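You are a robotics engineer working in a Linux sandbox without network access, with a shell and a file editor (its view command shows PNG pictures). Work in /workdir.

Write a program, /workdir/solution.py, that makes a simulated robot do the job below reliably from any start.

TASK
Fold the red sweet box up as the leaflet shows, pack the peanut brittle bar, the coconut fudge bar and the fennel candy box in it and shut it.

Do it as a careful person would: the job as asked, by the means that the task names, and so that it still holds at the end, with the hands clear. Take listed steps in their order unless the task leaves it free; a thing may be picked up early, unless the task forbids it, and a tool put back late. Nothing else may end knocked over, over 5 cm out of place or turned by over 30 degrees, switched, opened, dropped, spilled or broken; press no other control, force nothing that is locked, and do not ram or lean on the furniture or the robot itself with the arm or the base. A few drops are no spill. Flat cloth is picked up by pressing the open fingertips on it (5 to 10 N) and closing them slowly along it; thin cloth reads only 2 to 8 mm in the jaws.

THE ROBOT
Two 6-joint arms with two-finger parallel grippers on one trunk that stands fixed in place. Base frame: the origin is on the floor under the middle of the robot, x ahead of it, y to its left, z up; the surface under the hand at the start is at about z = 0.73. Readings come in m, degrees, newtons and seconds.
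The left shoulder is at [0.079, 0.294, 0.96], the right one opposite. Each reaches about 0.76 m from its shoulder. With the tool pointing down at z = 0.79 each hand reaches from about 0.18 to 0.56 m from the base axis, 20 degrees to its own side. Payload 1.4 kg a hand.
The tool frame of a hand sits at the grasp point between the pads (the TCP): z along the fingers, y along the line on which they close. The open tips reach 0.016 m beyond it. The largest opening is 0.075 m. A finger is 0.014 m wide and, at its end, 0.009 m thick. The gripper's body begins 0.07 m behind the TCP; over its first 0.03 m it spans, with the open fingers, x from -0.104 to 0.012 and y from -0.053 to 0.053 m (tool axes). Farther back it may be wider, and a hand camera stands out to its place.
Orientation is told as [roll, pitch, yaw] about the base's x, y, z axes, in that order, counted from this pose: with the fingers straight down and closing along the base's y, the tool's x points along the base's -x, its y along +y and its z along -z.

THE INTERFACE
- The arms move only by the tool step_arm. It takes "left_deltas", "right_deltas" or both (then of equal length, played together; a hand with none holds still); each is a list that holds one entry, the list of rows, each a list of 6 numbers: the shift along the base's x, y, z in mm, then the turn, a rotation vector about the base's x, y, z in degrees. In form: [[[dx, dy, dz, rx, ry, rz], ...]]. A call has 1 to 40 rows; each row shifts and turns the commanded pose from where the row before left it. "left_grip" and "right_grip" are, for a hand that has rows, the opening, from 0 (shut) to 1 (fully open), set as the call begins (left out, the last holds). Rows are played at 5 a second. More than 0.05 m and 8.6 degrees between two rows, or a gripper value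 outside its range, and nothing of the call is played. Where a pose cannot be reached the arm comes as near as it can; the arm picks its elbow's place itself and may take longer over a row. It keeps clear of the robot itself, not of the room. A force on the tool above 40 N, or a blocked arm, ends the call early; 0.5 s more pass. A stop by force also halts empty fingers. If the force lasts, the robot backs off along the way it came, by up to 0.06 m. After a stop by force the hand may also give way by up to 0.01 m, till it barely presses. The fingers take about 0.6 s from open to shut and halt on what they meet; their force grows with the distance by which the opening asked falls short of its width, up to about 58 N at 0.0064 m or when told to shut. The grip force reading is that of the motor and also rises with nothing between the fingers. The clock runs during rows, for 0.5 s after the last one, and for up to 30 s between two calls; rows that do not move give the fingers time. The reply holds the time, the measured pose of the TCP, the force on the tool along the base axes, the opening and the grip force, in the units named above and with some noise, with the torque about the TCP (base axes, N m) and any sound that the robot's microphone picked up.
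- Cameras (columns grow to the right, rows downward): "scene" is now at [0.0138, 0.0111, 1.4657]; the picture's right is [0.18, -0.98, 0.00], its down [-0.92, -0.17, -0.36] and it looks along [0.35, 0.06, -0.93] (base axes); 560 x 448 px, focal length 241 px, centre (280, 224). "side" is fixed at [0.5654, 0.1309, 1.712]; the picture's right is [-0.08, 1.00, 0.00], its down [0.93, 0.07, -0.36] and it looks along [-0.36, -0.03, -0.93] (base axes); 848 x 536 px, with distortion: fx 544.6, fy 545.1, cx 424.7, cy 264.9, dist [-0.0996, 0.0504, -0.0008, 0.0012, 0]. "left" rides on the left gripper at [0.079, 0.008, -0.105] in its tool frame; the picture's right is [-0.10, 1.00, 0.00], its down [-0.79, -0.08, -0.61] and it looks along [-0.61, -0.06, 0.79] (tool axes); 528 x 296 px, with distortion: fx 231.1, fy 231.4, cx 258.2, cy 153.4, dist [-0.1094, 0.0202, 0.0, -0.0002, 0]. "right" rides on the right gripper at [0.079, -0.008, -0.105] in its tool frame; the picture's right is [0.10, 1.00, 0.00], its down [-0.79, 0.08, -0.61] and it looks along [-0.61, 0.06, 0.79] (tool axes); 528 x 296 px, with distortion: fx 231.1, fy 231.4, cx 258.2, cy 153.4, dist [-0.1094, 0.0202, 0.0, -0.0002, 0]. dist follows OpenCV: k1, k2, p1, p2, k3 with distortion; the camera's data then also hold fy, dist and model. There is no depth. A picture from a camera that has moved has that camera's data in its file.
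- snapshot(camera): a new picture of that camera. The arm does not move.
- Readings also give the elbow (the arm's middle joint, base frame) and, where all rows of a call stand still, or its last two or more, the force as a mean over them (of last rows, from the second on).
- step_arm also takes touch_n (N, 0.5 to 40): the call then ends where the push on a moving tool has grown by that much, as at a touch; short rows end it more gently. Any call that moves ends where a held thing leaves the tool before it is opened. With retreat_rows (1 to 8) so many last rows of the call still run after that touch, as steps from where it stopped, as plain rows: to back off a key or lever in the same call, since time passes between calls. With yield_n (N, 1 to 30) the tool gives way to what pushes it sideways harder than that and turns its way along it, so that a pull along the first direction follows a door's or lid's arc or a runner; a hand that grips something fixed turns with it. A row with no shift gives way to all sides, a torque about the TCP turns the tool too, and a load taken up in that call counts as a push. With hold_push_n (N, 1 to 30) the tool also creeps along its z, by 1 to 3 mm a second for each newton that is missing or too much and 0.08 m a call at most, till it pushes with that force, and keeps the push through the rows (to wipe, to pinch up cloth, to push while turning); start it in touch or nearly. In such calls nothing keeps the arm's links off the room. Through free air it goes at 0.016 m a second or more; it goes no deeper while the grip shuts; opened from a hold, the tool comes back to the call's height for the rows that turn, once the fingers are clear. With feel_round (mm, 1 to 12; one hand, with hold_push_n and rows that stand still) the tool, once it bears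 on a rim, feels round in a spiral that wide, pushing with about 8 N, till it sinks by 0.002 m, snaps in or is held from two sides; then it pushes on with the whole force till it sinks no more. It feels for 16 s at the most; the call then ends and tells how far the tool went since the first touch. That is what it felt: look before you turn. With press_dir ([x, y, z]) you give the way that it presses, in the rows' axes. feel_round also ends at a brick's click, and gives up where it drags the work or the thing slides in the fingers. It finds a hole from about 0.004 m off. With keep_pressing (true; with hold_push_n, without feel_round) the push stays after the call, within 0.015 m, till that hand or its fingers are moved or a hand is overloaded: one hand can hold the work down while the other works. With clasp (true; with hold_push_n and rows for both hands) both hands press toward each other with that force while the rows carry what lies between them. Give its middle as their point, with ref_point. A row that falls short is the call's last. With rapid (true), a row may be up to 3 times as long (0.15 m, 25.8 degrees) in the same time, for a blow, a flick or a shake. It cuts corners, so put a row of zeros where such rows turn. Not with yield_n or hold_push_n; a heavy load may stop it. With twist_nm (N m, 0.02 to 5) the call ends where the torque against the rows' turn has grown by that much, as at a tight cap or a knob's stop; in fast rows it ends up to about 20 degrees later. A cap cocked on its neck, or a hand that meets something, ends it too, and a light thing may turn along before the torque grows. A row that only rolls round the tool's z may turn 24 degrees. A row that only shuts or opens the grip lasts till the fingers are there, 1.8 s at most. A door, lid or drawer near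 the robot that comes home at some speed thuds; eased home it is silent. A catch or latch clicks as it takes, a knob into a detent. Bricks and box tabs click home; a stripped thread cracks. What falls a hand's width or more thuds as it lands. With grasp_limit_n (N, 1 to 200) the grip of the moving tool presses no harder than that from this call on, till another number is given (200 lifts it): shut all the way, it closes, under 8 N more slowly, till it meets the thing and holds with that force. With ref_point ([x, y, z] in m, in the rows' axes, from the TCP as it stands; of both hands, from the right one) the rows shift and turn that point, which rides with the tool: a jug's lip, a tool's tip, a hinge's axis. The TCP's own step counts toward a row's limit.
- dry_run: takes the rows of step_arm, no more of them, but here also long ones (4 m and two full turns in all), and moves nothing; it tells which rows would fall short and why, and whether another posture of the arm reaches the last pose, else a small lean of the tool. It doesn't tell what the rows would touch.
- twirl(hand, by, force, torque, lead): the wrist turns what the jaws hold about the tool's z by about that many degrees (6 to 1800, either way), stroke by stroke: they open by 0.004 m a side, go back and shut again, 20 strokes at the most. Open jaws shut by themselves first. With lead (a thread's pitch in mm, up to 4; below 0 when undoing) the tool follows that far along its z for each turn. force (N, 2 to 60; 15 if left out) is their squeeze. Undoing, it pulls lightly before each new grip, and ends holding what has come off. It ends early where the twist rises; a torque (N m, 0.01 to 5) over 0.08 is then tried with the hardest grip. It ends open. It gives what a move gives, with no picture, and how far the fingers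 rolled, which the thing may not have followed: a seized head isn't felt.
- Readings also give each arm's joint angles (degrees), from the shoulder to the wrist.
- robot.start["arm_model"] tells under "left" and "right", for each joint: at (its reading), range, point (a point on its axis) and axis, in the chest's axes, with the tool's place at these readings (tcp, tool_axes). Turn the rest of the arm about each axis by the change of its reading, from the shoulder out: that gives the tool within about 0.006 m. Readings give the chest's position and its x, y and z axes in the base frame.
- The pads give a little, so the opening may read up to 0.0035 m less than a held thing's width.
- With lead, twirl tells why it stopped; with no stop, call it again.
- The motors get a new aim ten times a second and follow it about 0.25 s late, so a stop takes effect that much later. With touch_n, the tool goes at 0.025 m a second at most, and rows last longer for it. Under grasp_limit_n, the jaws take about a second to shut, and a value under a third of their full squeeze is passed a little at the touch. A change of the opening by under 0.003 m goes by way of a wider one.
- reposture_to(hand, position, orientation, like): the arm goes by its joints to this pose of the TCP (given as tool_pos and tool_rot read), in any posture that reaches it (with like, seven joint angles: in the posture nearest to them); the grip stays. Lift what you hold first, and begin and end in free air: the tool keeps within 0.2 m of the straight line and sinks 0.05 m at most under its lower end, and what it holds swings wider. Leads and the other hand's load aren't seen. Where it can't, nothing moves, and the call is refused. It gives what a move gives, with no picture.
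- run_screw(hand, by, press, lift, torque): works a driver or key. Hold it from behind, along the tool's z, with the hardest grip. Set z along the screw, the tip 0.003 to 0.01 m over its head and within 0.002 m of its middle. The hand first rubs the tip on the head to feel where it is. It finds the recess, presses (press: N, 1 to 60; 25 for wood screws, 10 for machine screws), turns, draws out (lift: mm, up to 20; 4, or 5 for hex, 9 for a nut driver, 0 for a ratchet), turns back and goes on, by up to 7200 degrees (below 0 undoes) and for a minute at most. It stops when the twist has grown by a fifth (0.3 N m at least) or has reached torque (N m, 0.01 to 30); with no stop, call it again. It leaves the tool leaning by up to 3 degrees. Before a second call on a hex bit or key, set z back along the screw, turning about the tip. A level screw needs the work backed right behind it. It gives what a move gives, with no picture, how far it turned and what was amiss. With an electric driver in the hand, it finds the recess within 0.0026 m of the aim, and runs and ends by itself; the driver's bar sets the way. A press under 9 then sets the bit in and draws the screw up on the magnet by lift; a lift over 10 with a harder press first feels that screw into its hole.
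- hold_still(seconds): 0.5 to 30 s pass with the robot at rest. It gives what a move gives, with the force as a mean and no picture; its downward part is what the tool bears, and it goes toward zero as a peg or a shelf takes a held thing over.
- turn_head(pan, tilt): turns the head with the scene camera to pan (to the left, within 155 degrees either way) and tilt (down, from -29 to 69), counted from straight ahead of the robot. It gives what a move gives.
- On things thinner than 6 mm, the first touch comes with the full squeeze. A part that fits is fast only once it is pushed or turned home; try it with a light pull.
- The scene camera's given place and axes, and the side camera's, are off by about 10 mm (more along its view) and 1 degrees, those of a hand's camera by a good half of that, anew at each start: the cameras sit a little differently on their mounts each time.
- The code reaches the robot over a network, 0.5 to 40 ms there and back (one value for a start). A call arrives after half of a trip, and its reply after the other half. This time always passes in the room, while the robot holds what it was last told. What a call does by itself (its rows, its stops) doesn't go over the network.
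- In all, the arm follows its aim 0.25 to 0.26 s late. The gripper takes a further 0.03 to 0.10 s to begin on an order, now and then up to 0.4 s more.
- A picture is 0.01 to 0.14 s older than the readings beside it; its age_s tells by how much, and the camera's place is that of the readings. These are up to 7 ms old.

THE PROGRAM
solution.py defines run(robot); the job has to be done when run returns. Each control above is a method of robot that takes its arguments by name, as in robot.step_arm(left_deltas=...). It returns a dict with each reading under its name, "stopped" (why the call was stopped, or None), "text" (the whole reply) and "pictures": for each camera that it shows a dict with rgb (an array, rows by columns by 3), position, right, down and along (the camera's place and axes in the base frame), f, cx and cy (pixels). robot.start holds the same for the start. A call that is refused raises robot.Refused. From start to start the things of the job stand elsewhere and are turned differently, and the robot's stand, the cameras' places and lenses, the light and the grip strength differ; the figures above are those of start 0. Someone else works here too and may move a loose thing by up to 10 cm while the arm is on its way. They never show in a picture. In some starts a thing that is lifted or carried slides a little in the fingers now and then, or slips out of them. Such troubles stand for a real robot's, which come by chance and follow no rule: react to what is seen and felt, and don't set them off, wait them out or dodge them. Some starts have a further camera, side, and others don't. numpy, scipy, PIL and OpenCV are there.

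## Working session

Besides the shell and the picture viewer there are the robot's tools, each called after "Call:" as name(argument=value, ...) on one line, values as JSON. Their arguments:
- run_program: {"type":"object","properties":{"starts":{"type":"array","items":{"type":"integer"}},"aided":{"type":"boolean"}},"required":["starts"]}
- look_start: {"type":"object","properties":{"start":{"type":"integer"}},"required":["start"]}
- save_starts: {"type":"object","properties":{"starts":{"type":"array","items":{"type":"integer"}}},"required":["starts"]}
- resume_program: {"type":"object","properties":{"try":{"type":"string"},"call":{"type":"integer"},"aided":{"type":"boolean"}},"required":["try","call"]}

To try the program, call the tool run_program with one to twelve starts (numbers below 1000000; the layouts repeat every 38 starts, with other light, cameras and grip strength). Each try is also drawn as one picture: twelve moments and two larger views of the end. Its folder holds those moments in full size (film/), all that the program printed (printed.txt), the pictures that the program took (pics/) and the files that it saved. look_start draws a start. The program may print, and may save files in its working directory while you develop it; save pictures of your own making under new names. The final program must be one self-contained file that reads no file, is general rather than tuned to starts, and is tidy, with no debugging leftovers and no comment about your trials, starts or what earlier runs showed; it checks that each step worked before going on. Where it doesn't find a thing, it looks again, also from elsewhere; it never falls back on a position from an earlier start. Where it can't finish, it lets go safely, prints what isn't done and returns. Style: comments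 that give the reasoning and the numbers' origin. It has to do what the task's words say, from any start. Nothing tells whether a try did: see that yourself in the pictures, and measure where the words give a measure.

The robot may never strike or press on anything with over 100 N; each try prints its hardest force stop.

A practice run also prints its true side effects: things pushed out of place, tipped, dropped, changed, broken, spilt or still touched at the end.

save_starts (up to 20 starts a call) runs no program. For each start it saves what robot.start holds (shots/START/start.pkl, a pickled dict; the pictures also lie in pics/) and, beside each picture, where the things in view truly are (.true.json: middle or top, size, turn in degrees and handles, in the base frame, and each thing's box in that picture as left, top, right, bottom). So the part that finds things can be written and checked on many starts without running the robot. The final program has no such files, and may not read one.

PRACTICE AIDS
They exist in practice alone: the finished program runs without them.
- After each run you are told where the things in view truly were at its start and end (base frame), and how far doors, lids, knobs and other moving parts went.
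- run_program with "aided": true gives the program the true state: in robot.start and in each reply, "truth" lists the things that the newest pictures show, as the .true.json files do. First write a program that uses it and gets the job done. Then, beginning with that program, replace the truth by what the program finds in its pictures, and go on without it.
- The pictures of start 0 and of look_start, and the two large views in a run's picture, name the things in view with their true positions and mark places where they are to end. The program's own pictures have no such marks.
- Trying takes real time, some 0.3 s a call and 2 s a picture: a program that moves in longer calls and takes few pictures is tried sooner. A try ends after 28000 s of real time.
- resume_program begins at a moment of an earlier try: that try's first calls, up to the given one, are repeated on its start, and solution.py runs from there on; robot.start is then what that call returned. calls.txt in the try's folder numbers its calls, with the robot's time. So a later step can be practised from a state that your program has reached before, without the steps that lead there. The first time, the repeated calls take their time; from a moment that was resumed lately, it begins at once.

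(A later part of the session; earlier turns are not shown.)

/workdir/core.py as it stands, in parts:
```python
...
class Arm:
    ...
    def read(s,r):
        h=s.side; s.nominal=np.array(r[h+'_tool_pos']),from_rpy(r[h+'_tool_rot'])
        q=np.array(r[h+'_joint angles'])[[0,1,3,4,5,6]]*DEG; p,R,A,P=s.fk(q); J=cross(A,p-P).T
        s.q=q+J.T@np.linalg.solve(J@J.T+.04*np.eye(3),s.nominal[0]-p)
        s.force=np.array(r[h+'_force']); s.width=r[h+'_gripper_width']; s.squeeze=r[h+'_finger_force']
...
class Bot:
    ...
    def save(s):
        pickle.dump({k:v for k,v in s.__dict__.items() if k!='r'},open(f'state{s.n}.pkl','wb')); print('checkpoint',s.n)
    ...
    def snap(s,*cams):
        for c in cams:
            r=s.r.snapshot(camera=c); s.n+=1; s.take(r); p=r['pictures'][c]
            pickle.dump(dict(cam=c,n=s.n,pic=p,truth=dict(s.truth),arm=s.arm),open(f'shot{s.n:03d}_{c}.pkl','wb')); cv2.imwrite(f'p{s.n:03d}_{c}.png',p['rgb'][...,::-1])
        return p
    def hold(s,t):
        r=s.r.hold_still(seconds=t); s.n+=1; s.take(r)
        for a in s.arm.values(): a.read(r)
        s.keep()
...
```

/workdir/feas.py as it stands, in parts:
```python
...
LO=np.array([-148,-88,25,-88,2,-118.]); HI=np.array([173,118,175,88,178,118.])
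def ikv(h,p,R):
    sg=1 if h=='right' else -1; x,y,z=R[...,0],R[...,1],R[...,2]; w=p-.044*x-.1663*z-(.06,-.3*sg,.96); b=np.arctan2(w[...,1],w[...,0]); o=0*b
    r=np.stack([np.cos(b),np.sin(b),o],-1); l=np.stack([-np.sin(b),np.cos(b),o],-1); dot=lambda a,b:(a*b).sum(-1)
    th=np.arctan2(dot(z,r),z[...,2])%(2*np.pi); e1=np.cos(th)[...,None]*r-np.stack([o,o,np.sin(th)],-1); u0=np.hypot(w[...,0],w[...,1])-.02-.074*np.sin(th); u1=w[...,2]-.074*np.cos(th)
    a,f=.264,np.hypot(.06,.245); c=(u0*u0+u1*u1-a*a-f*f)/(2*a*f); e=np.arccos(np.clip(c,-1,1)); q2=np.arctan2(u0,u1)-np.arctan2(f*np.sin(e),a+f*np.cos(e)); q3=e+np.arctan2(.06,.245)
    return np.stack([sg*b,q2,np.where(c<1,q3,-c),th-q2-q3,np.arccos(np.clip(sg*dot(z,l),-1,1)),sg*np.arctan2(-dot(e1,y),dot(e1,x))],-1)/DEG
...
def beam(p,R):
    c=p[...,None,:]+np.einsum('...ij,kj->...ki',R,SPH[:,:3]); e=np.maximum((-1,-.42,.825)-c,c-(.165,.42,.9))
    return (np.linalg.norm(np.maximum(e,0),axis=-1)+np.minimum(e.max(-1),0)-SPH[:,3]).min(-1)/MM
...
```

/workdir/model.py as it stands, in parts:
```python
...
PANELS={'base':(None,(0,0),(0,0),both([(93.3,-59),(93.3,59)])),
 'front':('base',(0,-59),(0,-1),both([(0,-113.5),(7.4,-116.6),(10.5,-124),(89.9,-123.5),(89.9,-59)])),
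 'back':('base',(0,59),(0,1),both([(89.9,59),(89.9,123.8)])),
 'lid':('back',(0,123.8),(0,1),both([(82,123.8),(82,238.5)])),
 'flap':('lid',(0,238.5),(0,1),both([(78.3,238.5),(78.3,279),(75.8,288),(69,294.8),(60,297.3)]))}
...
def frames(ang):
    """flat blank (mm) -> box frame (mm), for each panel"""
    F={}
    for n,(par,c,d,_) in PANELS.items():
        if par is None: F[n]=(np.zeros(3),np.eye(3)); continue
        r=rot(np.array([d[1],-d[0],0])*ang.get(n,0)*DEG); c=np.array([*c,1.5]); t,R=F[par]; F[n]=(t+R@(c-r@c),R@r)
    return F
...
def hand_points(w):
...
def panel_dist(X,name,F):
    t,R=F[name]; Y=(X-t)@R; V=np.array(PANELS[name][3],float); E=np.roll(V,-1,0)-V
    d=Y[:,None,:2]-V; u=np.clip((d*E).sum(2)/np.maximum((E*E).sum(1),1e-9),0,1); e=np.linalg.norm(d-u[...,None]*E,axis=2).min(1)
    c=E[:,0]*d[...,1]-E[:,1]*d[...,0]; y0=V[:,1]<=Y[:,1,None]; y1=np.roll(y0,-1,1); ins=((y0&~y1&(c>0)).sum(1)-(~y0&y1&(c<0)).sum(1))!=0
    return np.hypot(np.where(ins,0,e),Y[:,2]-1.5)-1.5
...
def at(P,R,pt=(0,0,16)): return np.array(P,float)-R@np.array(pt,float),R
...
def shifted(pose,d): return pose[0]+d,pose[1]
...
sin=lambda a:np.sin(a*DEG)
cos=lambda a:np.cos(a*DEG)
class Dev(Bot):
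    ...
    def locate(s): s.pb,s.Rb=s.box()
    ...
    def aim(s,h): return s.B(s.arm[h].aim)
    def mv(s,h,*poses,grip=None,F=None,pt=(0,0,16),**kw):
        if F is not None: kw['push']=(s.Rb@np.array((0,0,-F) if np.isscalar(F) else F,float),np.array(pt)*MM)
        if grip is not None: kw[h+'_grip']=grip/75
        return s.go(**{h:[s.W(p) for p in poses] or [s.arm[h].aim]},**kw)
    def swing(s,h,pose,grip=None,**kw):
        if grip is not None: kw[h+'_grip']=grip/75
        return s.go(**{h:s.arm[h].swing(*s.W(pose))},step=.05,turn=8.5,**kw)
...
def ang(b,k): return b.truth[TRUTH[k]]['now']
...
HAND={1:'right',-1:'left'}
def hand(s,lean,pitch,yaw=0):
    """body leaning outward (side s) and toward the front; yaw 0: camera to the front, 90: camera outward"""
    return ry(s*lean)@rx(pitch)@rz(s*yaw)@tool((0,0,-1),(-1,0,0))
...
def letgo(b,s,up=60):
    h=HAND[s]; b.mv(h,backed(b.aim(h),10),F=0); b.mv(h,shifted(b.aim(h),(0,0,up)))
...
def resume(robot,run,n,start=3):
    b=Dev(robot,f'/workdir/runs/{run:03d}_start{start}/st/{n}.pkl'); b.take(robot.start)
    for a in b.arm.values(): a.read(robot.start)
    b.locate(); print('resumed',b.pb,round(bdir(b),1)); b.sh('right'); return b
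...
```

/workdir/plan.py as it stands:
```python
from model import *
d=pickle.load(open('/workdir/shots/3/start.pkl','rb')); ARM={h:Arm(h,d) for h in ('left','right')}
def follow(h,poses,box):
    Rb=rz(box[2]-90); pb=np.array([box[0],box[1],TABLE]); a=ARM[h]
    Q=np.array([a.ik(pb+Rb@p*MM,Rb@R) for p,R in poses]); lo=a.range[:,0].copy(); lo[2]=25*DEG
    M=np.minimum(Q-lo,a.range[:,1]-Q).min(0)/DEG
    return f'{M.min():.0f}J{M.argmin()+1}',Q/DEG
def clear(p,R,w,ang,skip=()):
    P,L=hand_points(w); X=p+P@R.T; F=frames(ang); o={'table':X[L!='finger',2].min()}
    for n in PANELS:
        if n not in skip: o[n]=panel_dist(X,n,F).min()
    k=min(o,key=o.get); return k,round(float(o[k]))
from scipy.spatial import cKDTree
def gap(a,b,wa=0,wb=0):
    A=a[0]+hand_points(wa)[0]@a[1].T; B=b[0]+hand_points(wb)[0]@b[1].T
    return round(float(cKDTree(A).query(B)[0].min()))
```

Call:
resume_program(try="runs/048_start3", call=44, aided=true)

```text
start 3: the program ran to its end; ended at 205 s after 57 calls; force stops 0; side effects: sweet box is still touched; picture: runs/055_start3/film.png
truly, at the start (base frame, m): red sweet box middle [0.414, -0.085, 0.731], turned -94.0 degrees; peanut brittle bar middle [0.222, 0.152, 0.738], turned 72.0 degrees; red sweet box inside top [0.418, -0.085, 0.733], turned -94.0 degrees; coconut fudge bar middle [0.377, 0.342, 0.738], turned -89.0 degrees; fennel candy box middle [0.375, 0.215, 0.739], turned -135.0 degrees; red sweet box front wall middle [0.323, -0.079, 0.731], turned to 0.0 degrees (shut 90.0, open 0.0); red sweet box right front ear middle [0.316, -0.195, 0.731], turned to -0.0 degrees (shut 90.0, open 0.0); red sweet box left front ear middle [0.332, 0.037, 0.731], turned to -0.0 degrees (shut 90.0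, open 0.0); red sweet box right outer wall middle [0.405, -0.211, 0.731], turned to -0.0 degrees (shut 90.0, open 0.0); red sweet box left outer wall middle [0.422, 0.041, 0.731], turned to -0.0 degrees (shut 90.0, open 0.0); red sweet box right wall top middle [0.403, -0.246, 0.731], turned to 0.0 degrees (shut 90.0, open 0.0); red sweet box back wall middle [0.505, -0.091, 0.731], turned to -0.0 degrees (shut 90.0, open 0.0); red sweet box left wall top middle [0.425, 0.077, 0.731], turned to 0.0 degrees (shut 90.0, open 0.0); red sweet box right inner wall middle [0.4, -0.282, 0.731], turned to 0.0 degrees (shut 90.0, open 0.0); red sweet box right back ear middle [0.496, -0.207, 0.731], turned to 0.0 degrees (shut 90.0, open 0.0); red sweet box left back ear middle [0.512, 0.025, 0.731], turned to 0.0 degrees (shut 90.0, open 0.0)
truly, at the end (base frame, m): red sweet box middle [0.416, -0.115, 0.731], turned -85.0 degrees; peanut brittle bar middle [0.222, 0.152, 0.738], turned 72.0 degrees; red sweet box inside top [0.42, -0.114, 0.733], turned -85.0 degrees; coconut fudge bar middle [0.377, 0.342, 0.738], turned -89.0 degrees; fennel candy box middle [0.375, 0.215, 0.739], turned -135.0 degrees; red sweet box left outer wall middle [0.405, 0.011, 0.732], turned to 0.1 degrees (shut 90.0, open 0.0); red sweet box right wall top middle [0.431, -0.276, 0.732], turned to 0.8 degrees (shut 90.0, open 0.0); red sweet box left back ear middle [0.482, 0.008, 0.758], turned to -1.0 degrees (shut 90.0, open 0.0); red sweet box right inner wall middle [0.434, -0.311, 0.732], turned to -0.0 degrees (shut 90.0, open 0.0); red sweet box right outer wall middle [0.427, -0.24, 0.732], turned to -0.0 degrees (shut 90.0, open 0.0); red sweet box right back ear middle [0.477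, -0.203, 0.772], turned to 83.2 degrees (shut 90.0, open 0.0); red sweet box left front ear middle [0.344, -0.004, 0.762], turned to -1.0 degrees (shut 90.0, open 0.0); red sweet box back wall middle [0.492, -0.108, 0.759], turned to 58.6 degrees (shut 90.0, open 0.0); red sweet box left wall top middle [0.402, 0.047, 0.732], turned to -0.3 degrees (shut 90.0, open 0.0); red sweet box right front ear middle [0.365, -0.236, 0.763], turned to 0.5 degrees (shut 90.0, open 0.0); red sweet box front wall middle [0.354, -0.12, 0.764], turned to 84.3 degrees (shut 90.0, open 0.0)
truly, parts that move: red sweet box front wall turns from 90 (shut) to 0 (open) degrees: 0 at the start, 0 to 121.4 on the way, 84.3 at the end; red sweet box right front ear turns from 90 (shut) to 0 (open) degrees: -0 at the start, -1.1 to 11.6 on the way, 0.5 at the end; red sweet box left front ear turns from 90 (shut) to 0 (open) degrees: -0 at the start, -1.1 to -0 on the way, -1 at the end; red sweet box right outer wall turns from 90 (shut) to 0 (open) degrees: -0 at the start, -3.1 to 2.4 on the way, -0 at the end; red sweet box left outer wall turns from 90 (shut) to 0 (open) degrees: -0 at the start, -4.6 to 1.2 on the way, 0.1 at the end; red sweet box right wall top turns from 90 (shut) to 0 (open) degrees: 0 at the start, 0 to 2.4 on the way, 0.8 at the end; red sweet box back wall turns from 90 (shut) to 0 (open) degrees: -0 at the start, -0.1 to 137.8 on the way, 58.6 at the end; red sweet box left wall top turns from 90 (shut) to 0 (open) degrees: 0 at the start, -0.4 to 1.3 on the way, -0.3 at the end
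 front=84 back=138 fearR=-1 bearR=-3 outerR=2 topR=1 wingR=-1 fearL=-1 | box [-5 -5  6] -1.0 3
78 161s bent 84 r [127  63  43] err [0 0 1] [0 0 2] F [ 0 -6  0] w1.7/59 front=83 back=84 fearR=-1 topR=1 wingR=-1 fearL=-1 | box [ 1 -4  2] 2.0 0
80 163s free r [146  69  90] err [1 1 2] [0 0 1] F [ 0  0 -1] w23.5/0 front=83 back=79 fearR=-1 bearR=2 topR=1 wingR=-1 fearL=-1 | box [ 1 -4  1] 2.0 0
checkpoint 80
84 171s holds l [-57  18   8] err [ 5 -2  5] [-1 -1 -1] F [-2 -4 21] w0.0/46 front=83 back=79 fearR=-1 bearR=2 topR=1 wingR=-1 fearL=-1 bearL=-1 | box [1 1 1] -0.7 0
86 181s at r [124 -87  36] err [ 0 -1  1] [1 0 1] F [1 0 2] w0.0/47 front=83 back=79 fearR=-1 bearR=2 topR=1 wingR=-1 fearL=-1 bearL=-1 | box [0 0 1] 0.2 0
87 183s ear 60 r [127 -47  33] err [ 10 -15   0] [-3 -1 -1] F [ 5 -8  4] w0.0/46 front=112 back=79 fearR=12 bearR=2 outerR=-3 topR=2 wingR=-1 fearL=-1 bearL=-1 outerL=1 | box [0 0 3] 0.2 1
88 185s ear 120 r [ 85 -57  23] err [  8 -34   0] [-7 -2 -1] F [ 3 -6  3] w0.0/46 front=119 back=79 fearR=6 bearR=2 outerR=-2 topR=2 wingR=-1 fearL=-1 bearL=-1 outerL=1 | box [0 1 2] 0.5 0
89 186s ear 150 r [ 59 -61  21] err [ -1 -28   1] [-5  0  0] F [ 1 -4  2] w0.0/46 front=121 back=78 fearR=1 bearR=2 topR=1 wingR=-1 fearL=-1 bearL=-1 | box [0 1 1] 0.5 0
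90 187s ear 172 r [ 55 -83  24] err [  4 -38   4] [-7 -1  0] F [ 1 -2  2] w0.0/45 front=107 back=78 fearR=1 bearR=2 topR=1 wingR=-1 fearL=-1 bearL=-1 | box [0 1 1] 0.5 0
92 190s free r [156 -22  54] err [ 2 -1  4] [1 1 0] F [ 1  2 -2] w0.0/46 front=87 back=76 bearR=2 wingR=-1 fearL=-1 bearL=-1 | box [3 9 1] 5.7 0
94 195s at r [124  91  34] err [ 0  0 -1] [ 1 -1  0] F [ 4  7 -1] w0.0/46 front=84 back=76 bearR=2 wingR=-1 fearL=-1 bearL=-1 | box [0 0 1] 0.0 0
95 197s ear 60 r [132  49  36] err [15 13  3] [ 3 -2 -2] F [5 3 0] w0.0/45 front=84 back=90 bearR=32 wingR=25 fearL=-1 bearL=-1 | box [0 0 1] 0.0 0
96 200s ear 120 r [92 55 47] err [15 29 20] [ 7 -1 -2] F [ 6 -3  5] w0.0/46 front=84 back=82 bearR=121 wingR=132 fearL=-1 bearL=-1 | box [0 0 1] 0.0 0
97 201s ear 150 r [78 68 43] err [18 31 18] [ 8 -4 -3] F [ 4 -2  3] w0.0/46 front=84 back=61 bearR=149 wingR=74 fearL=-1 bearL=-1 | box [0 0 1] 0.0 0
98 202s ear 172 r [57 78 43] err [ 6 29 18] [ 7 -1 -1] F [ 2 -3  0] w0.0/46 front=84 back=46 bearR=160 wingR=70 fearL=-1 bearL=-1 | box [0 0 1] 0.0 0
100 205s free r [154  28  54] err [0 3 2] [ 2 -1  1] F [-1 -2 -4] w0.0/46 front=84 back=59 bearR=83 wingR=70 fearL=-1 bearL=-1 | box [0 0 1] 0.0 0
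checkpoint 100
```

```bash
cd /workdir; head -14 runs/055_start3/printed.txt | cut -c1-180; ls runs/055_start3 runs/055_start3/film
```

```text
resumed [ 0.39 -0.14  0.73] -41.8
44 89s  r [112 -26 127] err [-1  2  4] [2 0 1] F [-3  0  0] w24.3/0 front=84 fearR=-1 fearL=-1 | box [0 0 2] 0.0 0
50 98s shut r [117 118   0] err [0 0 0] [ 1 -1  1] F [-2  3 15] w73.4/12 front=84 fearR=-1 fearL=-1 | box [ 0 -1  2] -0.3 0
52 101s tilt r [106  43   2] err [ 2 -4 -6] [ 1 -2  2] F [-1  5 11] w59.4/5 front=84 back=48 fearR=-1 bearR=23 fearL=-1 outerL=-2 | box [ 0 -1  2] -0.3 0
56 108s free r [104  65  68] err [-1  2  3] [1 0 1] F [ 0 -1 -2] w75.1/0 front=84 back=12 fearR=-1 bearR=6 fearL=-1 | box [ 0 -5  2] -1.6 0
62 116s shut r [117 117   1] err [0 0 1] [ 1 -1  1] F [-1  4 14] w73.7/10 front=84 back=11 fearR=-1 bearR=5 wingR=-1 fearL=-1 | box [ 1 -1  2] 0.0 0
64 120s tilt r [112  50   7] err [ 7  1 -6] [ 2 -2  1] F [-1  3 10] w46.3/10 front=84 back=68 fearR=-1 bearR=8 outerR=2 wingR=-1 fearL=-1 outerL=-5 topL=1 innerL=2 | box [ 0 -1  3]
67 125s free r [104  64  68] err [-1  1  3] [ 1 -1  1] F [ 1 -2 -3] w75.0/0 front=84 back=20 fearR=-1 bearR=8 wingR=-1 fearL=-1 | box [ 1 -6  2] -1.8 0
NOTE 69 {'the right forearm leant on something, up to 5 N': ''}
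69 132s in r [127  97  29] err [0 3 2] [0 1 1] F [1 2 0] w50.6/0 front=84 back=20 fearR=-1 bearR=8 wingR=-1 fearL=-1 | box [0 0 2] 0.0 0
71 135s shut r [127  88  30] err [0 2 1] [0 1 1] F [1 3 1] w1.7/60 front=84 back=44 fearR=-1 wingR=-1 fearL=-1 | box [-1  1  2] 0.2 0
   ik right 6.8 [-18.  16. 148.  13.  66. 118.]
72 137s bent 80 r [127  69  42] err [0 3 2] [1 0 3] F [1 3 3] w1.7/60 front=84 back=44 fearR=-1 bearR=-2 wingR=-1 fearL=-1 | box [-1  1  2] 0.0 0
r 40.6
runs/055_start3:
calls.txt
film
film.png
p101_side.png
pics
printed.txt
shot101_side.pkl
solution.py
st
state100.pkl
state80.pkl

runs/055_start3/film:
00_88s.png
01_94s.png
02_101s.png
03_114s.png
04_120s.png
05_131s.png
06_138s.png
07_158s.png
08_169s.png
09_190s.png
10_200s.png
11_205s.png
```

View /workdir/runs/055_start3/film.png

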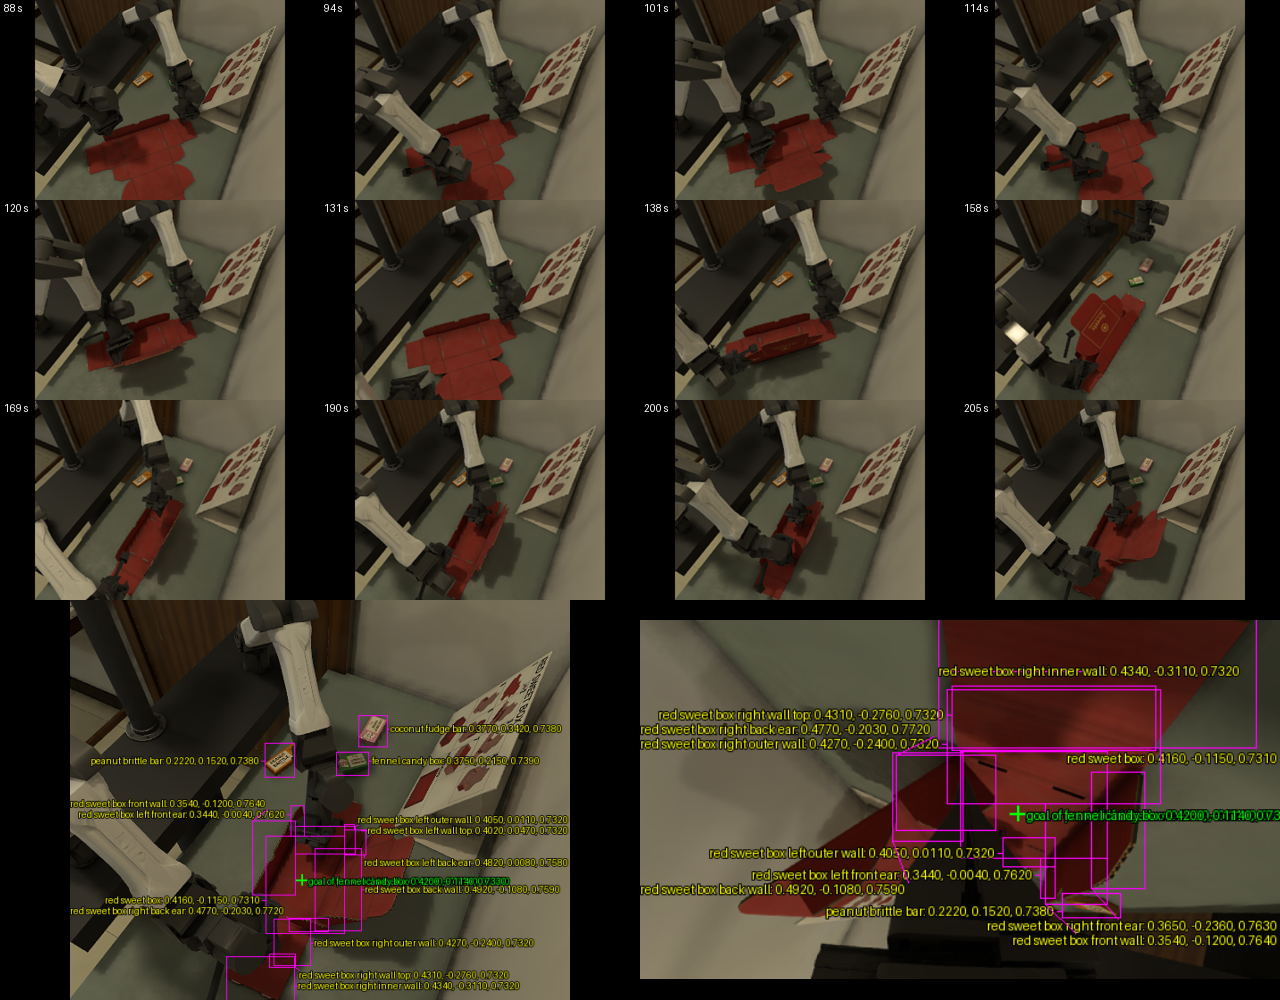

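```bash
cd /workdir
cat > dp.py <<'E'
from feas import *
import itertools
def fine_points(w):
    P,L=hand_points(w); Q=[]
    prof=np.array([(16,-5,6,9),(8,-11,6,9),(0,-19,6,9),(-13,-30,6,9),(-26,-41,6,13),(-40,-52,6,19),(-55,-65,6,19)],float)
    for z in np.arange(16,-56,-4.):
        x0,x1,t=[np.interp(-z,-prof[:,0],prof[:,i]) for i in (1,2,3)]
        for s in (1,-1):
            for x in np.linspace(x0,x1,int((x1-x0)/7)+2):
                for y in ((0,t) if w>3 else (t,)): Q.append((x,s*(w/2+y),z))
    return np.array(Q),P[L!='finger']
def dist(X,names,F):
    sh=X.shape[:-1]; X=X.reshape(-1,3); return np.min([panel_dist(X,n,F) for n in names],0).reshape(sh)
def margins(h,p,R,box):
    Rb=rz(box[2]-90); P=np.array([box[0],box[1],TABLE])+p@Rb.T*MM; Rw=Rb@R; q=ikv(h,P,Rw)
    return np.minimum(np.minimum(q-LO,HI-q).min(-1),beam(P,Rw)/2)
MX=np.diag([-1.,1,1]); MT=np.diag([1.,-1,1])
def mirrored(p,R): return p*(-1,1,1),MX@R@MT
def best_path(costs,Rs,wt=.15):
    D=np.arccos(np.clip((np.einsum('aij,bij->ab',Rs,Rs)-1)/2,-1,1))/DEG; D=wt*D*D/20
    acc=costs[0]; back=[]
    for c in costs[1:]:
        T=acc[:,None]+D; back.append(T.argmin(0)); acc=T.min(0)+c
    k=[acc.argmin()]
    for b in back[::-1]: k.append(b[k[-1]])
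    return k[::-1]
E
cat > t23.py <<'E'
from dp import *
e=int(sys.argv[1]) if (sys:=__import__('sys')) else 0
G=np.array(list(itertools.product(range(0,61,10),range(-10,41,10),range(-60,121,15))),float); Rs=np.array([hand(1,*g) for g in G])
FP,BP=fine_points(0); name='bearR' if e>0 else 'fearR'; wall='back' if e>0 else 'front'
A=[-15,10,35,60,85,110,130,150,168]; costs=[]; info=[]
box=(.41,-.09,0)
for a in A:
    base={'front':84,'back':80,'fearR':88 if e>0 else 0}; base[name]=max(a,0); F=frames(base); t,R=frames({**base,name:a})[name]
    Y=np.einsum('ji,njk,pk->npi',R,Rs,FP-(0,0,16))           # finger points in ear axes, about the tip
    tip=np.array([89.9+47,e*(59+15),0.]); Y=Y+tip
    over=(Y[...,0]<146)&(Y[...,0]>89)&(np.abs(Y[...,1])>62)&(np.abs(Y[...,1])<122); z=np.where(over,Y[...,2],-99); k=z.argmax(1); off=z.max(1); c=Y[np.arange(len(G)),k]
    T=t+(tip-off[:,None]*(0,0,1))@R.T; p=T-16*Rs[:,:,2]
    ratio=(np.abs(c[:,1])-59)/(c[:,0]-89.9)
    m=np.minimum(margins('right',p,Rs,box),margins('left',*mirrored(p,Rs),box))
    XB=p[:,None]+np.einsum('nij,pj->npi',Rs,BP); XF=p[:,None]+np.einsum('nij,pj->npi',Rs,FP[::3])
    cl=np.full(len(G),-20.); ok=(m>0)&(ratio<.8)&(XB[...,2].min(1)>8)
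    X=np.concatenate([XB,XF],1)[ok]; d=[XB[ok][...,2].min(1)-3,dist(XB[ok],[name],F).min(1)]
    for bk in ((74,88) if e>0 else (80,)):
        F2=frames({**base,'back':bk}); d.append(dist(X,['lid','wingR','flap']+(['front','fearR'] if e>0 else ['back','bearR']),F2).min(1))
    d.append(dist(XB[ok],[wall],F).min(1)); d.append(dist(XF[ok],[wall],F).min(1)+15)
    cl[ok]=np.min(d,0)
    costs.append(np.maximum(0,22-cl)**2/10+np.maximum(0,14-m)**2/4+np.maximum(0,ratio-.35)*60); info.append((cl,m,ratio,off))
for a,k,i in zip(A,best_path(costs,Rs),info): print(a,G[k],'clear %.0f margin %.0f ratio %.2f off %.1f'%tuple(v[k] for v in i))
E
(time python3 t23.py 1) 2>&1 | grep -v '^$\|user\|sys' & python3 t23.py -1 > /tmp/o2; wait; cat /tmp/o2
```

```text
-15 [50.  0. 15.] clear 22 margin 31 ratio 0.58 off 13.6
10 [50.  0. 15.] clear 24 margin 34 ratio 0.43 off 9.6
35 [50. 20. 15.] clear 26 margin 38 ratio 0.37 off 10.5
60 [30. 40. 30.] clear 18 margin 31 ratio 0.27 off 10.0
85 [40. 30. 75.] clear 11 margin 31 ratio 0.30 off 8.4
110 [40. 10. 90.] clear 8 margin 46 ratio 0.52 off 5.4
130 [ 10.  20. 105.] clear 13 margin 42 ratio 0.43 off 9.0
150 [ 0. 20. 90.] clear 12 margin 43 ratio 0.41 off 9.2
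168 [ 0. 30. 90.] clear 16 margin 49 ratio 0.41 off 7.8
real	0m14.719s
-15 [ 30.   0. -60.] clear 26 margin 29 ratio 0.35 off 18.8
10 [ 30.   0. -60.] clear 29 margin 32 ratio 0.30 off 11.1
35 [ 20.   0. -45.] clear 50 margin 46 ratio 0.32 off 9.7
60 [ 10.   0. -60.] clear 38 margin 28 ratio 0.35 off 10.7
85 [ 10.  10. -60.] clear 33 margin 23 ratio 0.33 off 9.8
110 [ 20.  10. -60.] clear 30 margin 22 ratio 0.34 off 6.5
130 [ 20.  10. -60.] clear 27 margin 19 ratio 0.37 off 7.9
150 [ 20.  10. -60.] clear 23 margin 17 ratio 0.34 off 9.9
168 [ 20.   0. -60.] clear 21 margin 20 ratio 0.36 off 10.6
```

```bash
cd /workdir; python3 - <<'E'
s=open('t23.py').read()
s=s.replace("e=int(sys.argv[1]) if (sys:=__import__('sys')) else 0","import sys; e,wing,w=map(int,sys.argv[1:4])\nH=at((-80,0,3),hand(-1,35,0,90)); HT=cKDTree(H[0]+hand_points(70)[0]@H[1].T)")
s=s.replace("FP,BP=fine_points(0);","FP,BP=fine_points(w);").replace("'fearR':88 if e>0 else 0}","'fearR':88 if e>0 else 0,'wingR':wing}")
s=s.replace("Rs,FP-(0,0,16))","Rs,FP-TP)").replace("p=T-16*Rs[:,:,2]","p=T-Rs@TP").replace("A=[-15,","TP=np.array([0,-w/2,16.])\nA=[-15,")
s=s.replace("d.append(dist(XB[ok],[wall],F).min(1));","d.append(HT.query(XB[ok])[0].min(1)-10); d.append(dist(XB[ok],[wall],F).min(1));")
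s=s.replace("print(a,G[k],'clear %.0f margin %.0f ratio %.2f off %.1f'%tuple(v[k] for v in i))","print(a,G[k].astype(int),'c%.0f m%.0f r%.2f o%.0f'%tuple(v[k] for v in i),end=' | ')\nprint(sys.argv[1:])")
open('t23.py','w').write(s)
E
python3 -c "
from dp import *
print(hand(1,0,0,90)[:,1])
for x in (.39,.41,.43):
  print([round(float(margins(h,*f(*at((80,0,3),hand(1,35,0,90))),(x,-.09,0)))) for h,f in (('right',lambda *a:a),('left',mirrored))])"
(python3 t23.py 1 0 0; python3 t23.py 1 100 0) > /tmp/o1 & (python3 t23.py 1 0 30;python3 t23.py -1 0 0) > /tmp/o2; wait; cat /tmp/o1 /tmp/o2
```

```text
[-0. -1.  0.]
[41, 60]
[40, 60]
[39, 59]
-15 [50  0 15] c22 m31 r0.58 o14 | 10 [50  0 15] c24 m34 r0.43 o10 | 35 [50 20 15] c26 m38 r0.37 o11 | 60 [50 30 15] c17 m42 r0.33 o10 | 85 [40 40 15] c12 m29 r0.28 o9 | 110 [20 40 15] c8 m32 r0.41 o9 | 130 [ 0 40 15] c7 m42 r0.32 o9 | 150 [ 0 40  0] c7 m45 r0.35 o7 | 168 [ 0 40  0] c3 m49 r0.34 o5 | ['1', '0', '0']
-15 [ 40   0 -15] c25 m34 r0.27 o11 | 10 [ 30 -10 -15] c35 m20 r0.21 o6 | 35 [20  0  0] c31 m44 r0.39 o10 | 60 [20  0  0] c20 m47 r0.35 o11 | 85 [30  0  0] c16 m51 r0.35 o8 | 110 [40  0  0] c13 m48 r0.47 o8 | 130 [ 50   0 -15] c16 m38 r0.48 o8 | 150 [ 50   0 -15] c12 m38 r-191.39 o18 | 168 [60 20  0] c7 m34 r-91.20 o9 | ['1', '100', '0']
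-15 [ 40   0 -30] c14 m33 r0.35 o13 | 10 [ 40  20 -45] c20 m40 r0.30 o13 | 35 [ 40  30 -45] c27 m33 r0.19 o8 | 60 [ 30  40 -60] c28 m17 r0.19 o7 | 85 [30 40  0] c17 m30 r0.59 o36 | 110 [ 0 40  0] c9 m36 r0.35 o29 | 130 [30 30 60] c6 m37 r0.39 o3 | 150 [20 10 90] c9 m54 r0.42 o9 | 168 [20 20 90] c9 m52 r0.43 o8 | ['1', '0', '30']
-15 [ 30   0 -60] c26 m29 r0.35 o19 | 10 [ 30   0 -60] c29 m32 r0.30 o11 | 35 [ 20   0 -45] c50 m46 r0.32 o10 | 60 [ 10   0 -60] c38 m28 r0.35 o11 | 85 [ 10  10 -60] c33 m23 r0.33 o10 | 110 [ 20  10 -60] c30 m22 r0.34 o7 | 130 [ 20  10 -60] c27 m19 r0.37 o8 | 150 [ 20  10 -60] c23 m17 r0.34 o10 | 168 [ 20   0 -60] c21 m20 r0.36 o11 | ['-1', '0', '0']
```

```bash
cd /workdir; cat >> model.py <<'E'
def finger_points(w):
    prof=np.array([(16,-5,6,9),(8,-11,6,9),(0,-19,6,9),(-13,-30,6,9),(-26,-41,6,13),(-40,-52,6,19),(-55,-65,6,19)],float); Q=[]
    for z in np.arange(16,-56,-2.):
        x0,x1,t=[np.interp(-z,-prof[:,0],prof[:,i]) for i in (1,2,3)]
        Q+=[(x,s*(w/2+y),z) for s in (1,-1) for x in np.linspace(x0,x1,int((x1-x0)/4)+2) for y in (0,t)]
    return np.array(Q)
def inside(Y,name):
    V=np.array(PANELS[name][3],np.float32); return np.array([cv2.pointPolygonTest(V,(float(x),float(y)),False)>=0 for x,y in Y[:,:2]])
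def touch(name,angles,tip,R,w=0,pt=(0,0,16)):
    """pose with orientation R whose tip lies over the point tip of the panel and which just touches its printed side"""
    t,Rp=frames(angles)[name]; Y=(finger_points(w)-pt)@R.T@Rp+(*tip,0); off=Y[inside(Y,name),2].max()
    return at(t+Rp@np.array([*tip,-off]),R,pt)
def holder(b,s,P,R,N=14,w=0):
    h=HAND[s]; p=at((*P,3),R); b.swing(h,shifted(p,(0,0,100)),grip=w); b.mv(h,shifted(p,(0,0,4)),step=.02); b.mv(h,p,F=N); b.sh(h,'holds')
EARKEYS={1:[(-15,50,0,15),(10,50,0,15),(35,50,20,15),(60,50,30,15),(85,40,38,15),(110,20,38,15),(130,3,38,12),(175,0,38,0)],
        -1:[(-15,30,0,-55),(10,30,0,-55),(60,12,3,-55),(110,20,10,-55),(175,20,0,-55)]}
def keyed(K,a): K=np.array(K,float); return [np.interp(a,K[:,0],K[:,i]) for i in range(1,K.shape[1])]
def ear(b,s,e,top=168,F=2.3,hold=3):
    h=HAND[s]; wall='back' if e>0 else 'front'; name=wall[0]+'ear'+('R' if s>0 else 'L'); th=ang(b,wall)
    P=lambda a:touch(name,{wall:th,name:a},(s*137,e*75),hand(s,*keyed(EARKEYS[e],a)))
    b.swing(h,shifted(P(-15),(s*45,0,35)),grip=0); b.mv(h,P(-15),step=.015); b.sh(h,'at')
    for a0,a1,f in ((-15,15,F),(15,50,F),(50,85,F),(85,125,F),(125,top,F+.5)):
        b.mv(h,*[P(a) for a in np.linspace(a0,a1,int((a1-a0)/12)+2)[1:]],F=np.array([-s*sin(a1),-e*cos(a1),0])*f); b.sh(h,f'ear {a1}')
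    if hold: b.hold(hold)
    b.mv(h,*[P(a) for a in np.linspace(top,110,6)[1:]],F=0); b.mv(h,P(85),P(70)); q=shifted(P(70),(s*20,0,5)); b.mv(h,q,shifted(q,(s*40,0,25))); b.sh(h,'free'); b.locate()
def ears(b,s):
    holder(b,-s,(-s*75,3),hand(-s,35,0,90),14,60); b.locate()
    ear(b,s,-1); ear(b,s,1)
E
cat > solution.py <<'E'
import sys; sys.path.insert(0,'/workdir')
from model import *
@guard
def run(robot):
    b=resume(robot,55,80)
    b.mv('right',shifted(b.aim('right'),(60,-40,30)))
    ears(b,1); b.save(); b.snap('side')
E
python3 -c "
from model import *
t=time.time()
for a in (-15,30,90,168): print(touch('bearL',{'back':80,'bearL':a},(-137,75),hand(-1,*keyed(EARKEYS[1],a)))[0],touch('fearR',{'front':84,'fearR':a},(137,-75),hand(1,*keyed(EARKEYS[-1],a)))[0])
print(time.time()-t)"
```

```text
[-143.75   88.13   22.9 ] [138.04 -92.67  27.91]
[-148.43   44.34   29.44] [142.3  -46.91  33.64]
[-107.53    5.54   35.64] [105.49 -15.84  37.53]
[-45.28  36.06  32.66] [ 51.8  -39.55  34.7 ]
0.12770986557006836
```

Call:
resume_program(try="runs/055_start3", call=36, aided=true)

```text
start 3: the program ran to its end; ended at 72 s after 2 calls; force stops 0; side effects: sweet box front is still touched; picture: runs/056_start3/film.png
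truly, at the start (base frame, m): red sweet box middle [0.414, -0.085, 0.731], turned -94.0 degrees; peanut brittle bar middle [0.222, 0.152, 0.738], turned 72.0 degrees; red sweet box inside top [0.418, -0.085, 0.733], turned -94.0 degrees; coconut fudge bar middle [0.377, 0.342, 0.738], turned -89.0 degrees; fennel candy box middle [0.375, 0.215, 0.739], turned -135.0 degrees; red sweet box front wall middle [0.323, -0.079, 0.731], turned to 0.0 degrees (shut 90.0, open 0.0); red sweet box right front ear middle [0.316, -0.195, 0.731], turned to -0.0 degrees (shut 90.0, open 0.0); red sweet box left front ear middle [0.332, 0.037, 0.731], turned to -0.0 degrees (shut 90.0, open 0.0); red sweet box right outer wall middle [0.405, -0.211, 0.731], turned to -0.0 degrees (shut 90.0, open 0.0); red sweet box left outer wall middle [0.422, 0.041, 0.731], turned to -0.0 degrees (shut 90.0, open 0.0); red sweet box right wall top middle [0.403, -0.246, 0.731], turned to 0.0 degrees (shut 90.0, open 0.0); red sweet box back wall middle [0.505, -0.091, 0.731], turned to -0.0 degrees (shut 90.0, open 0.0); red sweet box left wall top middle [0.425, 0.077, 0.731], turned to 0.0 degrees (shut 90.0, open 0.0); red sweet box right inner wall middle [0.4, -0.282, 0.731], turned to 0.0 degrees (shut 90.0, open 0.0); red sweet box right back ear middle [0.496, -0.207, 0.731], turned to 0.0 degrees (shut 90.0, open 0.0); red sweet box left back ear middle [0.512, 0.025, 0.731], turned to 0.0 degrees (shut 90.0, open 0.0)
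truly, at the end (base frame, m): red sweet box middle [0.356, -0.178, 0.733], turned -129.0 degrees; peanut brittle bar middle [0.222, 0.152, 0.738], turned 72.0 degrees; red sweet box inside top [0.359, -0.181, 0.734], turned -129.0 degrees; coconut fudge bar middle [0.377, 0.342, 0.738], turned -89.0 degrees; fennel candy box middle [0.375, 0.215, 0.739], turned -135.0 degrees; red sweet box front wall middle [0.33, -0.157, 0.754], turned to 141.4 degrees (shut 90.0, open 0.0); red sweet box left front ear middle [0.4, -0.064, 0.757], turned to -11.2 degrees (shut 90.0, open 0.0); red sweet box left wall top middle [0.458, -0.052, 0.733], turned to 0.0 degrees (shut 90.0, open 0.0); red sweet box left outer wall middle [0.435, -0.08, 0.733], turned to 0.0 degrees (shut 90.0, open 0.0); red sweet box left inner wall middle [0.48, -0.024, 0.733], turned to 0.0 degrees (shut 90.0, open 0.0); red sweet box back wall middle [0.428, -0.235, 0.732], turned to 1.4 degrees (shut 90.0, open 0.0); red sweet box left back ear middle [0.499, -0.144, 0.732], turned to 0.5 degrees (shut 90.0, open 0.0); red sweet box right front ear middle [0.255, -0.245, 0.757], turned to -11.2 degrees (shut 90.0, open 0.0); red sweet box right outer wall middle [0.277, -0.276, 0.733], turned to 0.0 degrees (shut 90.0, open 0.0); red sweet box right back ear middle [0.354, -0.325, 0.732], turned to 0.1 degrees (shut 90.0, open 0.0); red sweet box lid middle [0.498, -0.292, 0.732], turned to 0.1 degrees (shut 90.0, open 0.0)
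truly, parts that move: red sweet box front wall turns from 90 (shut) to 0 (open) degrees: 0 at the start, 0 to 141.5 on the way, 141.4 at the end; red sweet box right front ear turns from 90 (shut) to 0 (open) degrees: -0 at the start, -11.2 to 0.1 on the way, -11.2 at the end; red sweet box left front ear turns from 90 (shut) to 0 (open) degrees: -0 at the start, -11.2 to 0.4 on the way, -11.2 at the end; red sweet box right outer wall turns from 90 (shut) to 0 (open) degrees: -0 at the start, -0 to 0.1 on the way, 0 at the end; red sweet box left outer wall turns from 90 (shut) to 0 (open) degrees: -0 at the start, -0 to 0.6 on the way, 0 at the end; red sweet box right wall top turns from 90 (shut) to 0 (open) degrees: 0 at the start, 0 to 0 on the way, -0 at the end; red sweet box back wall turns from 90 (shut) to 0 (open) degrees: -0 at the start, -0 to 1.4 on the way, 1.4 at the end; red sweet box left wall top turns from 90 (shut) to 0 (open) degrees: 0 at the start, 0 to 0 on the way, 0 at the end
resumed [ 0.43 -0.16  0.73] -40.0
80 65s  r [-47 -26  26] err [ -98 -119  -62] [ 33  89 110] F [ 6 -5  8] w2.6/60 front=140 fearR=-4 topR=1 wingR=-1 fearL=-4 | box [0 0 1] 0.0 0
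   OFF 81 right [  32. -142.   92.] 133.2 [-21.3 -28.6  15.1  -2.3  34.3 123.1]
   joints left 48.2 [ 38.  69.  31.  76.  57. -87.]
NOTE 82 {'left hand out of reach, approached as far as the arm can': 'row 20 (row 20: joint 4 at its end (1 is at the shoulder); short by 0.016 m and 4.0 degrees)'}
ABORT
```

Call:
resume_program(try="runs/055_start3", call=80, aided=true)

```text
start 3: the program ran to its end; ended at 211 s after 27 calls; force stops 0; side effects: sweet box is still touched; picture: runs/057_start3/film.png
truly, at the start (base frame, m): red sweet box middle [0.414, -0.085, 0.731], turned -94.0 degrees; peanut brittle bar middle [0.222, 0.152, 0.738], turned 72.0 degrees; red sweet box inside top [0.418, -0.085, 0.733], turned -94.0 degrees; coconut fudge bar middle [0.377, 0.342, 0.738], turned -89.0 degrees; fennel candy box middle [0.375, 0.215, 0.739], turned -135.0 degrees; red sweet box front wall middle [0.323, -0.079, 0.731], turned to 0.0 degrees (shut 90.0, open 0.0); red sweet box right front ear middle [0.316, -0.195, 0.731], turned to -0.0 degrees (shut 90.0, open 0.0); red sweet box left front ear middle [0.332, 0.037, 0.731], turned to -0.0 degrees (shut 90.0, open 0.0); red sweet box right outer wall middle [0.405, -0.211, 0.731], turned to -0.0 degrees (shut 90.0, open 0.0); red sweet box left outer wall middle [0.422, 0.041, 0.731], turned to -0.0 degrees (shut 90.0, open 0.0); red sweet box right wall top middle [0.403, -0.246, 0.731], turned to 0.0 degrees (shut 90.0, open 0.0); red sweet box back wall middle [0.505, -0.091, 0.731], turned to -0.0 degrees (shut 90.0, open 0.0); red sweet box left wall top middle [0.425, 0.077, 0.731], turned to 0.0 degrees (shut 90.0, open 0.0); red sweet box right inner wall middle [0.4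, -0.282, 0.731], turned to 0.0 degrees (shut 90.0, open 0.0); red sweet box right back ear middle [0.496, -0.207, 0.731], turned to 0.0 degrees (shut 90.0, open 0.0); red sweet box left back ear middle [0.512, 0.025, 0.731], turned to 0.0 degrees (shut 90.0, open 0.0)
truly, at the end (base frame, m): red sweet box middle [0.406, -0.11, 0.731], turned -91.0 degrees; peanut brittle bar middle [0.222, 0.152, 0.738], turned 72.0 degrees; red sweet box inside top [0.41, -0.11, 0.733], turned -91.0 degrees; coconut fudge bar middle [0.377, 0.342, 0.738], turned -89.0 degrees; fennel candy box middle [0.375, 0.215, 0.739], turned -135.0 degrees; red sweet box left outer wall middle [0.408, 0.016, 0.732], turned to 0.1 degrees (shut 90.0, open 0.0); red sweet box right inner wall middle [0.404, -0.307, 0.733], turned to 0.0 degrees (shut 90.0, open 0.0); red sweet box right wall top middle [0.404, -0.272, 0.732], turned to 1.2 degrees (shut 90.0, open 0.0); red sweet box left back ear middle [0.482, 0.005, 0.759], turned to -1.1 degrees (shut 90.0, open 0.0); red sweet box left front ear middle [0.338, 0.007, 0.761], turned to -1.0 degrees (shut 90.0, open 0.0); red sweet box left wall top middle [0.408, 0.051, 0.732], turned to 0.2 degrees (shut 90.0, open 0.0); red sweet box right outer wall middle [0.405, -0.236, 0.732], turned to 0.5 degrees (shut 90.0, open 0.0); red sweet box front wall middle [0.337, -0.11, 0.762], turned to 71.2 degrees (shut 90.0, open 0.0); red sweet box back wall middle [0.48, -0.111, 0.76], turned to 62.0 degrees (shut 90.0, open 0.0); red sweet box right back ear middle [0.456, -0.197, 0.771], turned to 98.8 degrees (shut 90.0, open 0.0); red sweet box left inner wall middle [0.408, 0.087, 0.732], turned to 0.4 degrees (shut 90.0, open 0.0)
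truly, parts that move: red sweet box front wall turns from 90 (shut) to 0 (open) degrees: 0 at the start, 0 to 87.4 on the way, 71.2 at the end; red sweet box right front ear turns from 90 (shut) to 0 (open) degrees: -0 at the start, -1.1 to 172 on the way, 92 at the end; red sweet box left front ear turns from 90 (shut) to 0 (open) degrees: -0 at the start, -1.1 to -0 on the way, -1 at the end; red sweet box right outer wall turns from 90 (shut) to 0 (open) degrees: -0 at the start, -0.1 to 2.4 on the way, 0.5 at the end; red sweet box left outer wall turns from 90 (shut) to 0 (open) degrees: -0 at the start, -1.7 to 0.5 on the way, 0.1 at the end; red sweet box right wall top turns from 90 (shut) to 0 (open) degrees: 0 at the start, 0 to 1.4 on the way, 1.2 at the end; red sweet box back wall turns from 90 (shut) to 0 (open) degrees: -0 at the start, -0.1 to 137.9 on the way, 62 at the end; red sweet box left wall top turns from 90 (shut) to 0 (open) degrees: 0 at the start, -0.4 to 0.5 on the way, 0.2 at the end
ox [0 0 1] 0.0 0
84 171s holds l [-71   1   7] err [ 4 -2  4] [ 0 -1 -1] F [-1 -4 20] w60.2/0 front=83 back=79 fearR=-1 bearR=1 topR=1 wingR=-1 fearL=-1 bearL=-1 | box [0 0 1] -0.7 0
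86 175s at r [129 -95  15] err [-1 -2  1] [ 0 -1  1] F [1 0 1] w0.1/46 front=83 back=79 fearR=-1 bearR=1 topR=1 wingR=-1 fearL=-1 bearL=-1 | box [0 0 1] 0.2 0
87 176s ear 15 r [139 -53  21] err [0 7 4] [1 0 1] F [ 0 -4  0] w0.1/46 front=87 back=79 fearR=20 bearR=1 topR=1 wingR=-1 fearL=-1 bearL=-1 | box [0 0 1] 0.2 0
88 177s ear 50 r [125 -29  24] err [-4  4  3] [0 0 1] F [ 2 -2 -3] w0.1/46 front=87 back=79 fearR=53 bearR=2 topR=1 wingR=-1 fearL=-1 bearL=-1 | box [0 0 1] 0.2 0
89 178s ear 85 r [101 -19  25] err [-5 -4  3] [-1  0  2] F [ 2  2 -2] w0.1/46 front=86 back=79 fearR=88 bearR=2 topR=1 wingR=-1 fearL=-1 bearL=-1 | box [0 0 1] 0.2 0
90 180s ear 125 r [ 66 -24  25] err [-3 -6  2] [-2  0  2] F [ 1 -2  2] w0.1/46 front=79 back=79 fearR=131 bearR=2 topR=1 wingR=-1 fearL=-1 bearL=-1 | box [0 0 1] 0.2 0
91 181s ear 168 r [ 48 -49  20] err [ 2 -9  0] [-3  0  1] F [2 1 0] w0.1/46 front=72 back=79 fearR=172 bearR=2 topR=1 wingR=-1 fearL=-1 bearL=-1 | box [0 0 1] 0.2 0
95 189s free r [178 -20  55] err [0 1 3] [ 0 -1  1] F [-1 -3 -1] w0.1/46 front=72 back=79 fearR=99 bearR=2 topR=1 wingR=-1 fearL=-1 bearL=-1 | box [0 0 1] 0.2 0
97 194s at r [133  90  14] err [1 1 2] [ 1 -1  0] F [ 2  5 -1] w0.1/46 front=72 back=79 fearR=99 bearR=2 topR=1 wingR=-1 fearL=-1 bearL=-1 | box [0 0 1] 0.0 0
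98 196s ear 15 r [136  54  17] err [-3 -7 -1] [-1 -1  1] F [ 2  6 -3] w0.1/46 front=72 back=80 fearR=99 bearR=22 topR=1 wingR=-1 fearL=-1 bearL=-1 | box [0 0 1] 0.0 0
99 197s ear 50 r [125  31  23] err [-4 -3  1] [ 0 -1  1] F [ 2  5 -2] w0.1/46 front=72 back=82 fearR=99 bearR=54 topR=1 wingR=-1 fearL=-1 bearL=-1 | box [0 0 1] -0.2 0
100 198s ear 85 r [101  17  29] err [-4  0  3] [ 1 -1  1] F [ 1  3 -2] w0.1/46 front=72 back=82 fearR=99 bearR=88 topR=1 wingR=-1 fearL=-1 bearL=-1 | box [0 0 1] -0.2 0
101 201s ear 125 r [64 31 36] err [-7 12 10] [3 0 1] F [ 2 -1  0] w0.1/46 front=72 back=76 fearR=99 bearR=138 topR=1 wingR=-1 fearL=-1 bearL=-1 | box [0 0 1] -0.2 0
102 202s ear 168 r [41 60 31] err [-4 14 11] [ 3 -1  0] F [ 3 -5  1] w0.1/46 front=72 back=62 fearR=99 bearR=172 topR=1 wingR=-1 fearL=-1 bearL=-1 | box [0 0 1] -0.2 0
106 210s free r [179  24  58] err [2 2 4] [ 1 -1  0] F [-2 -1 -2] w0.1/46 front=71 back=62 fearR=92 bearR=99 topR=1 wingR=-1 fearL=-1 bearL=-1 | box [0 0 1] -0.2 0
checkpoint 106
```

```bash
cd /workdir
sed -i 's/def ear(b,s,e,top=168,F=2.3,hold=3):/def ear(b,s,e,top=160,F=1.6,hold=5):/; s/(125,top,F+.5)):/(125,top,F)):/' model.py
cat > solution.py <<'E'
import sys; sys.path.insert(0,'/workdir')
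from model import *
@guard
def run(robot):
    b=resume(robot,57,106)
    letgo(b,-1,90); b.mv('left',shifted(b.aim('left'),(-90,0,0)))
    ears(b,-1); b.save(); b.snap('side')
E
```

```text
(no output)
```

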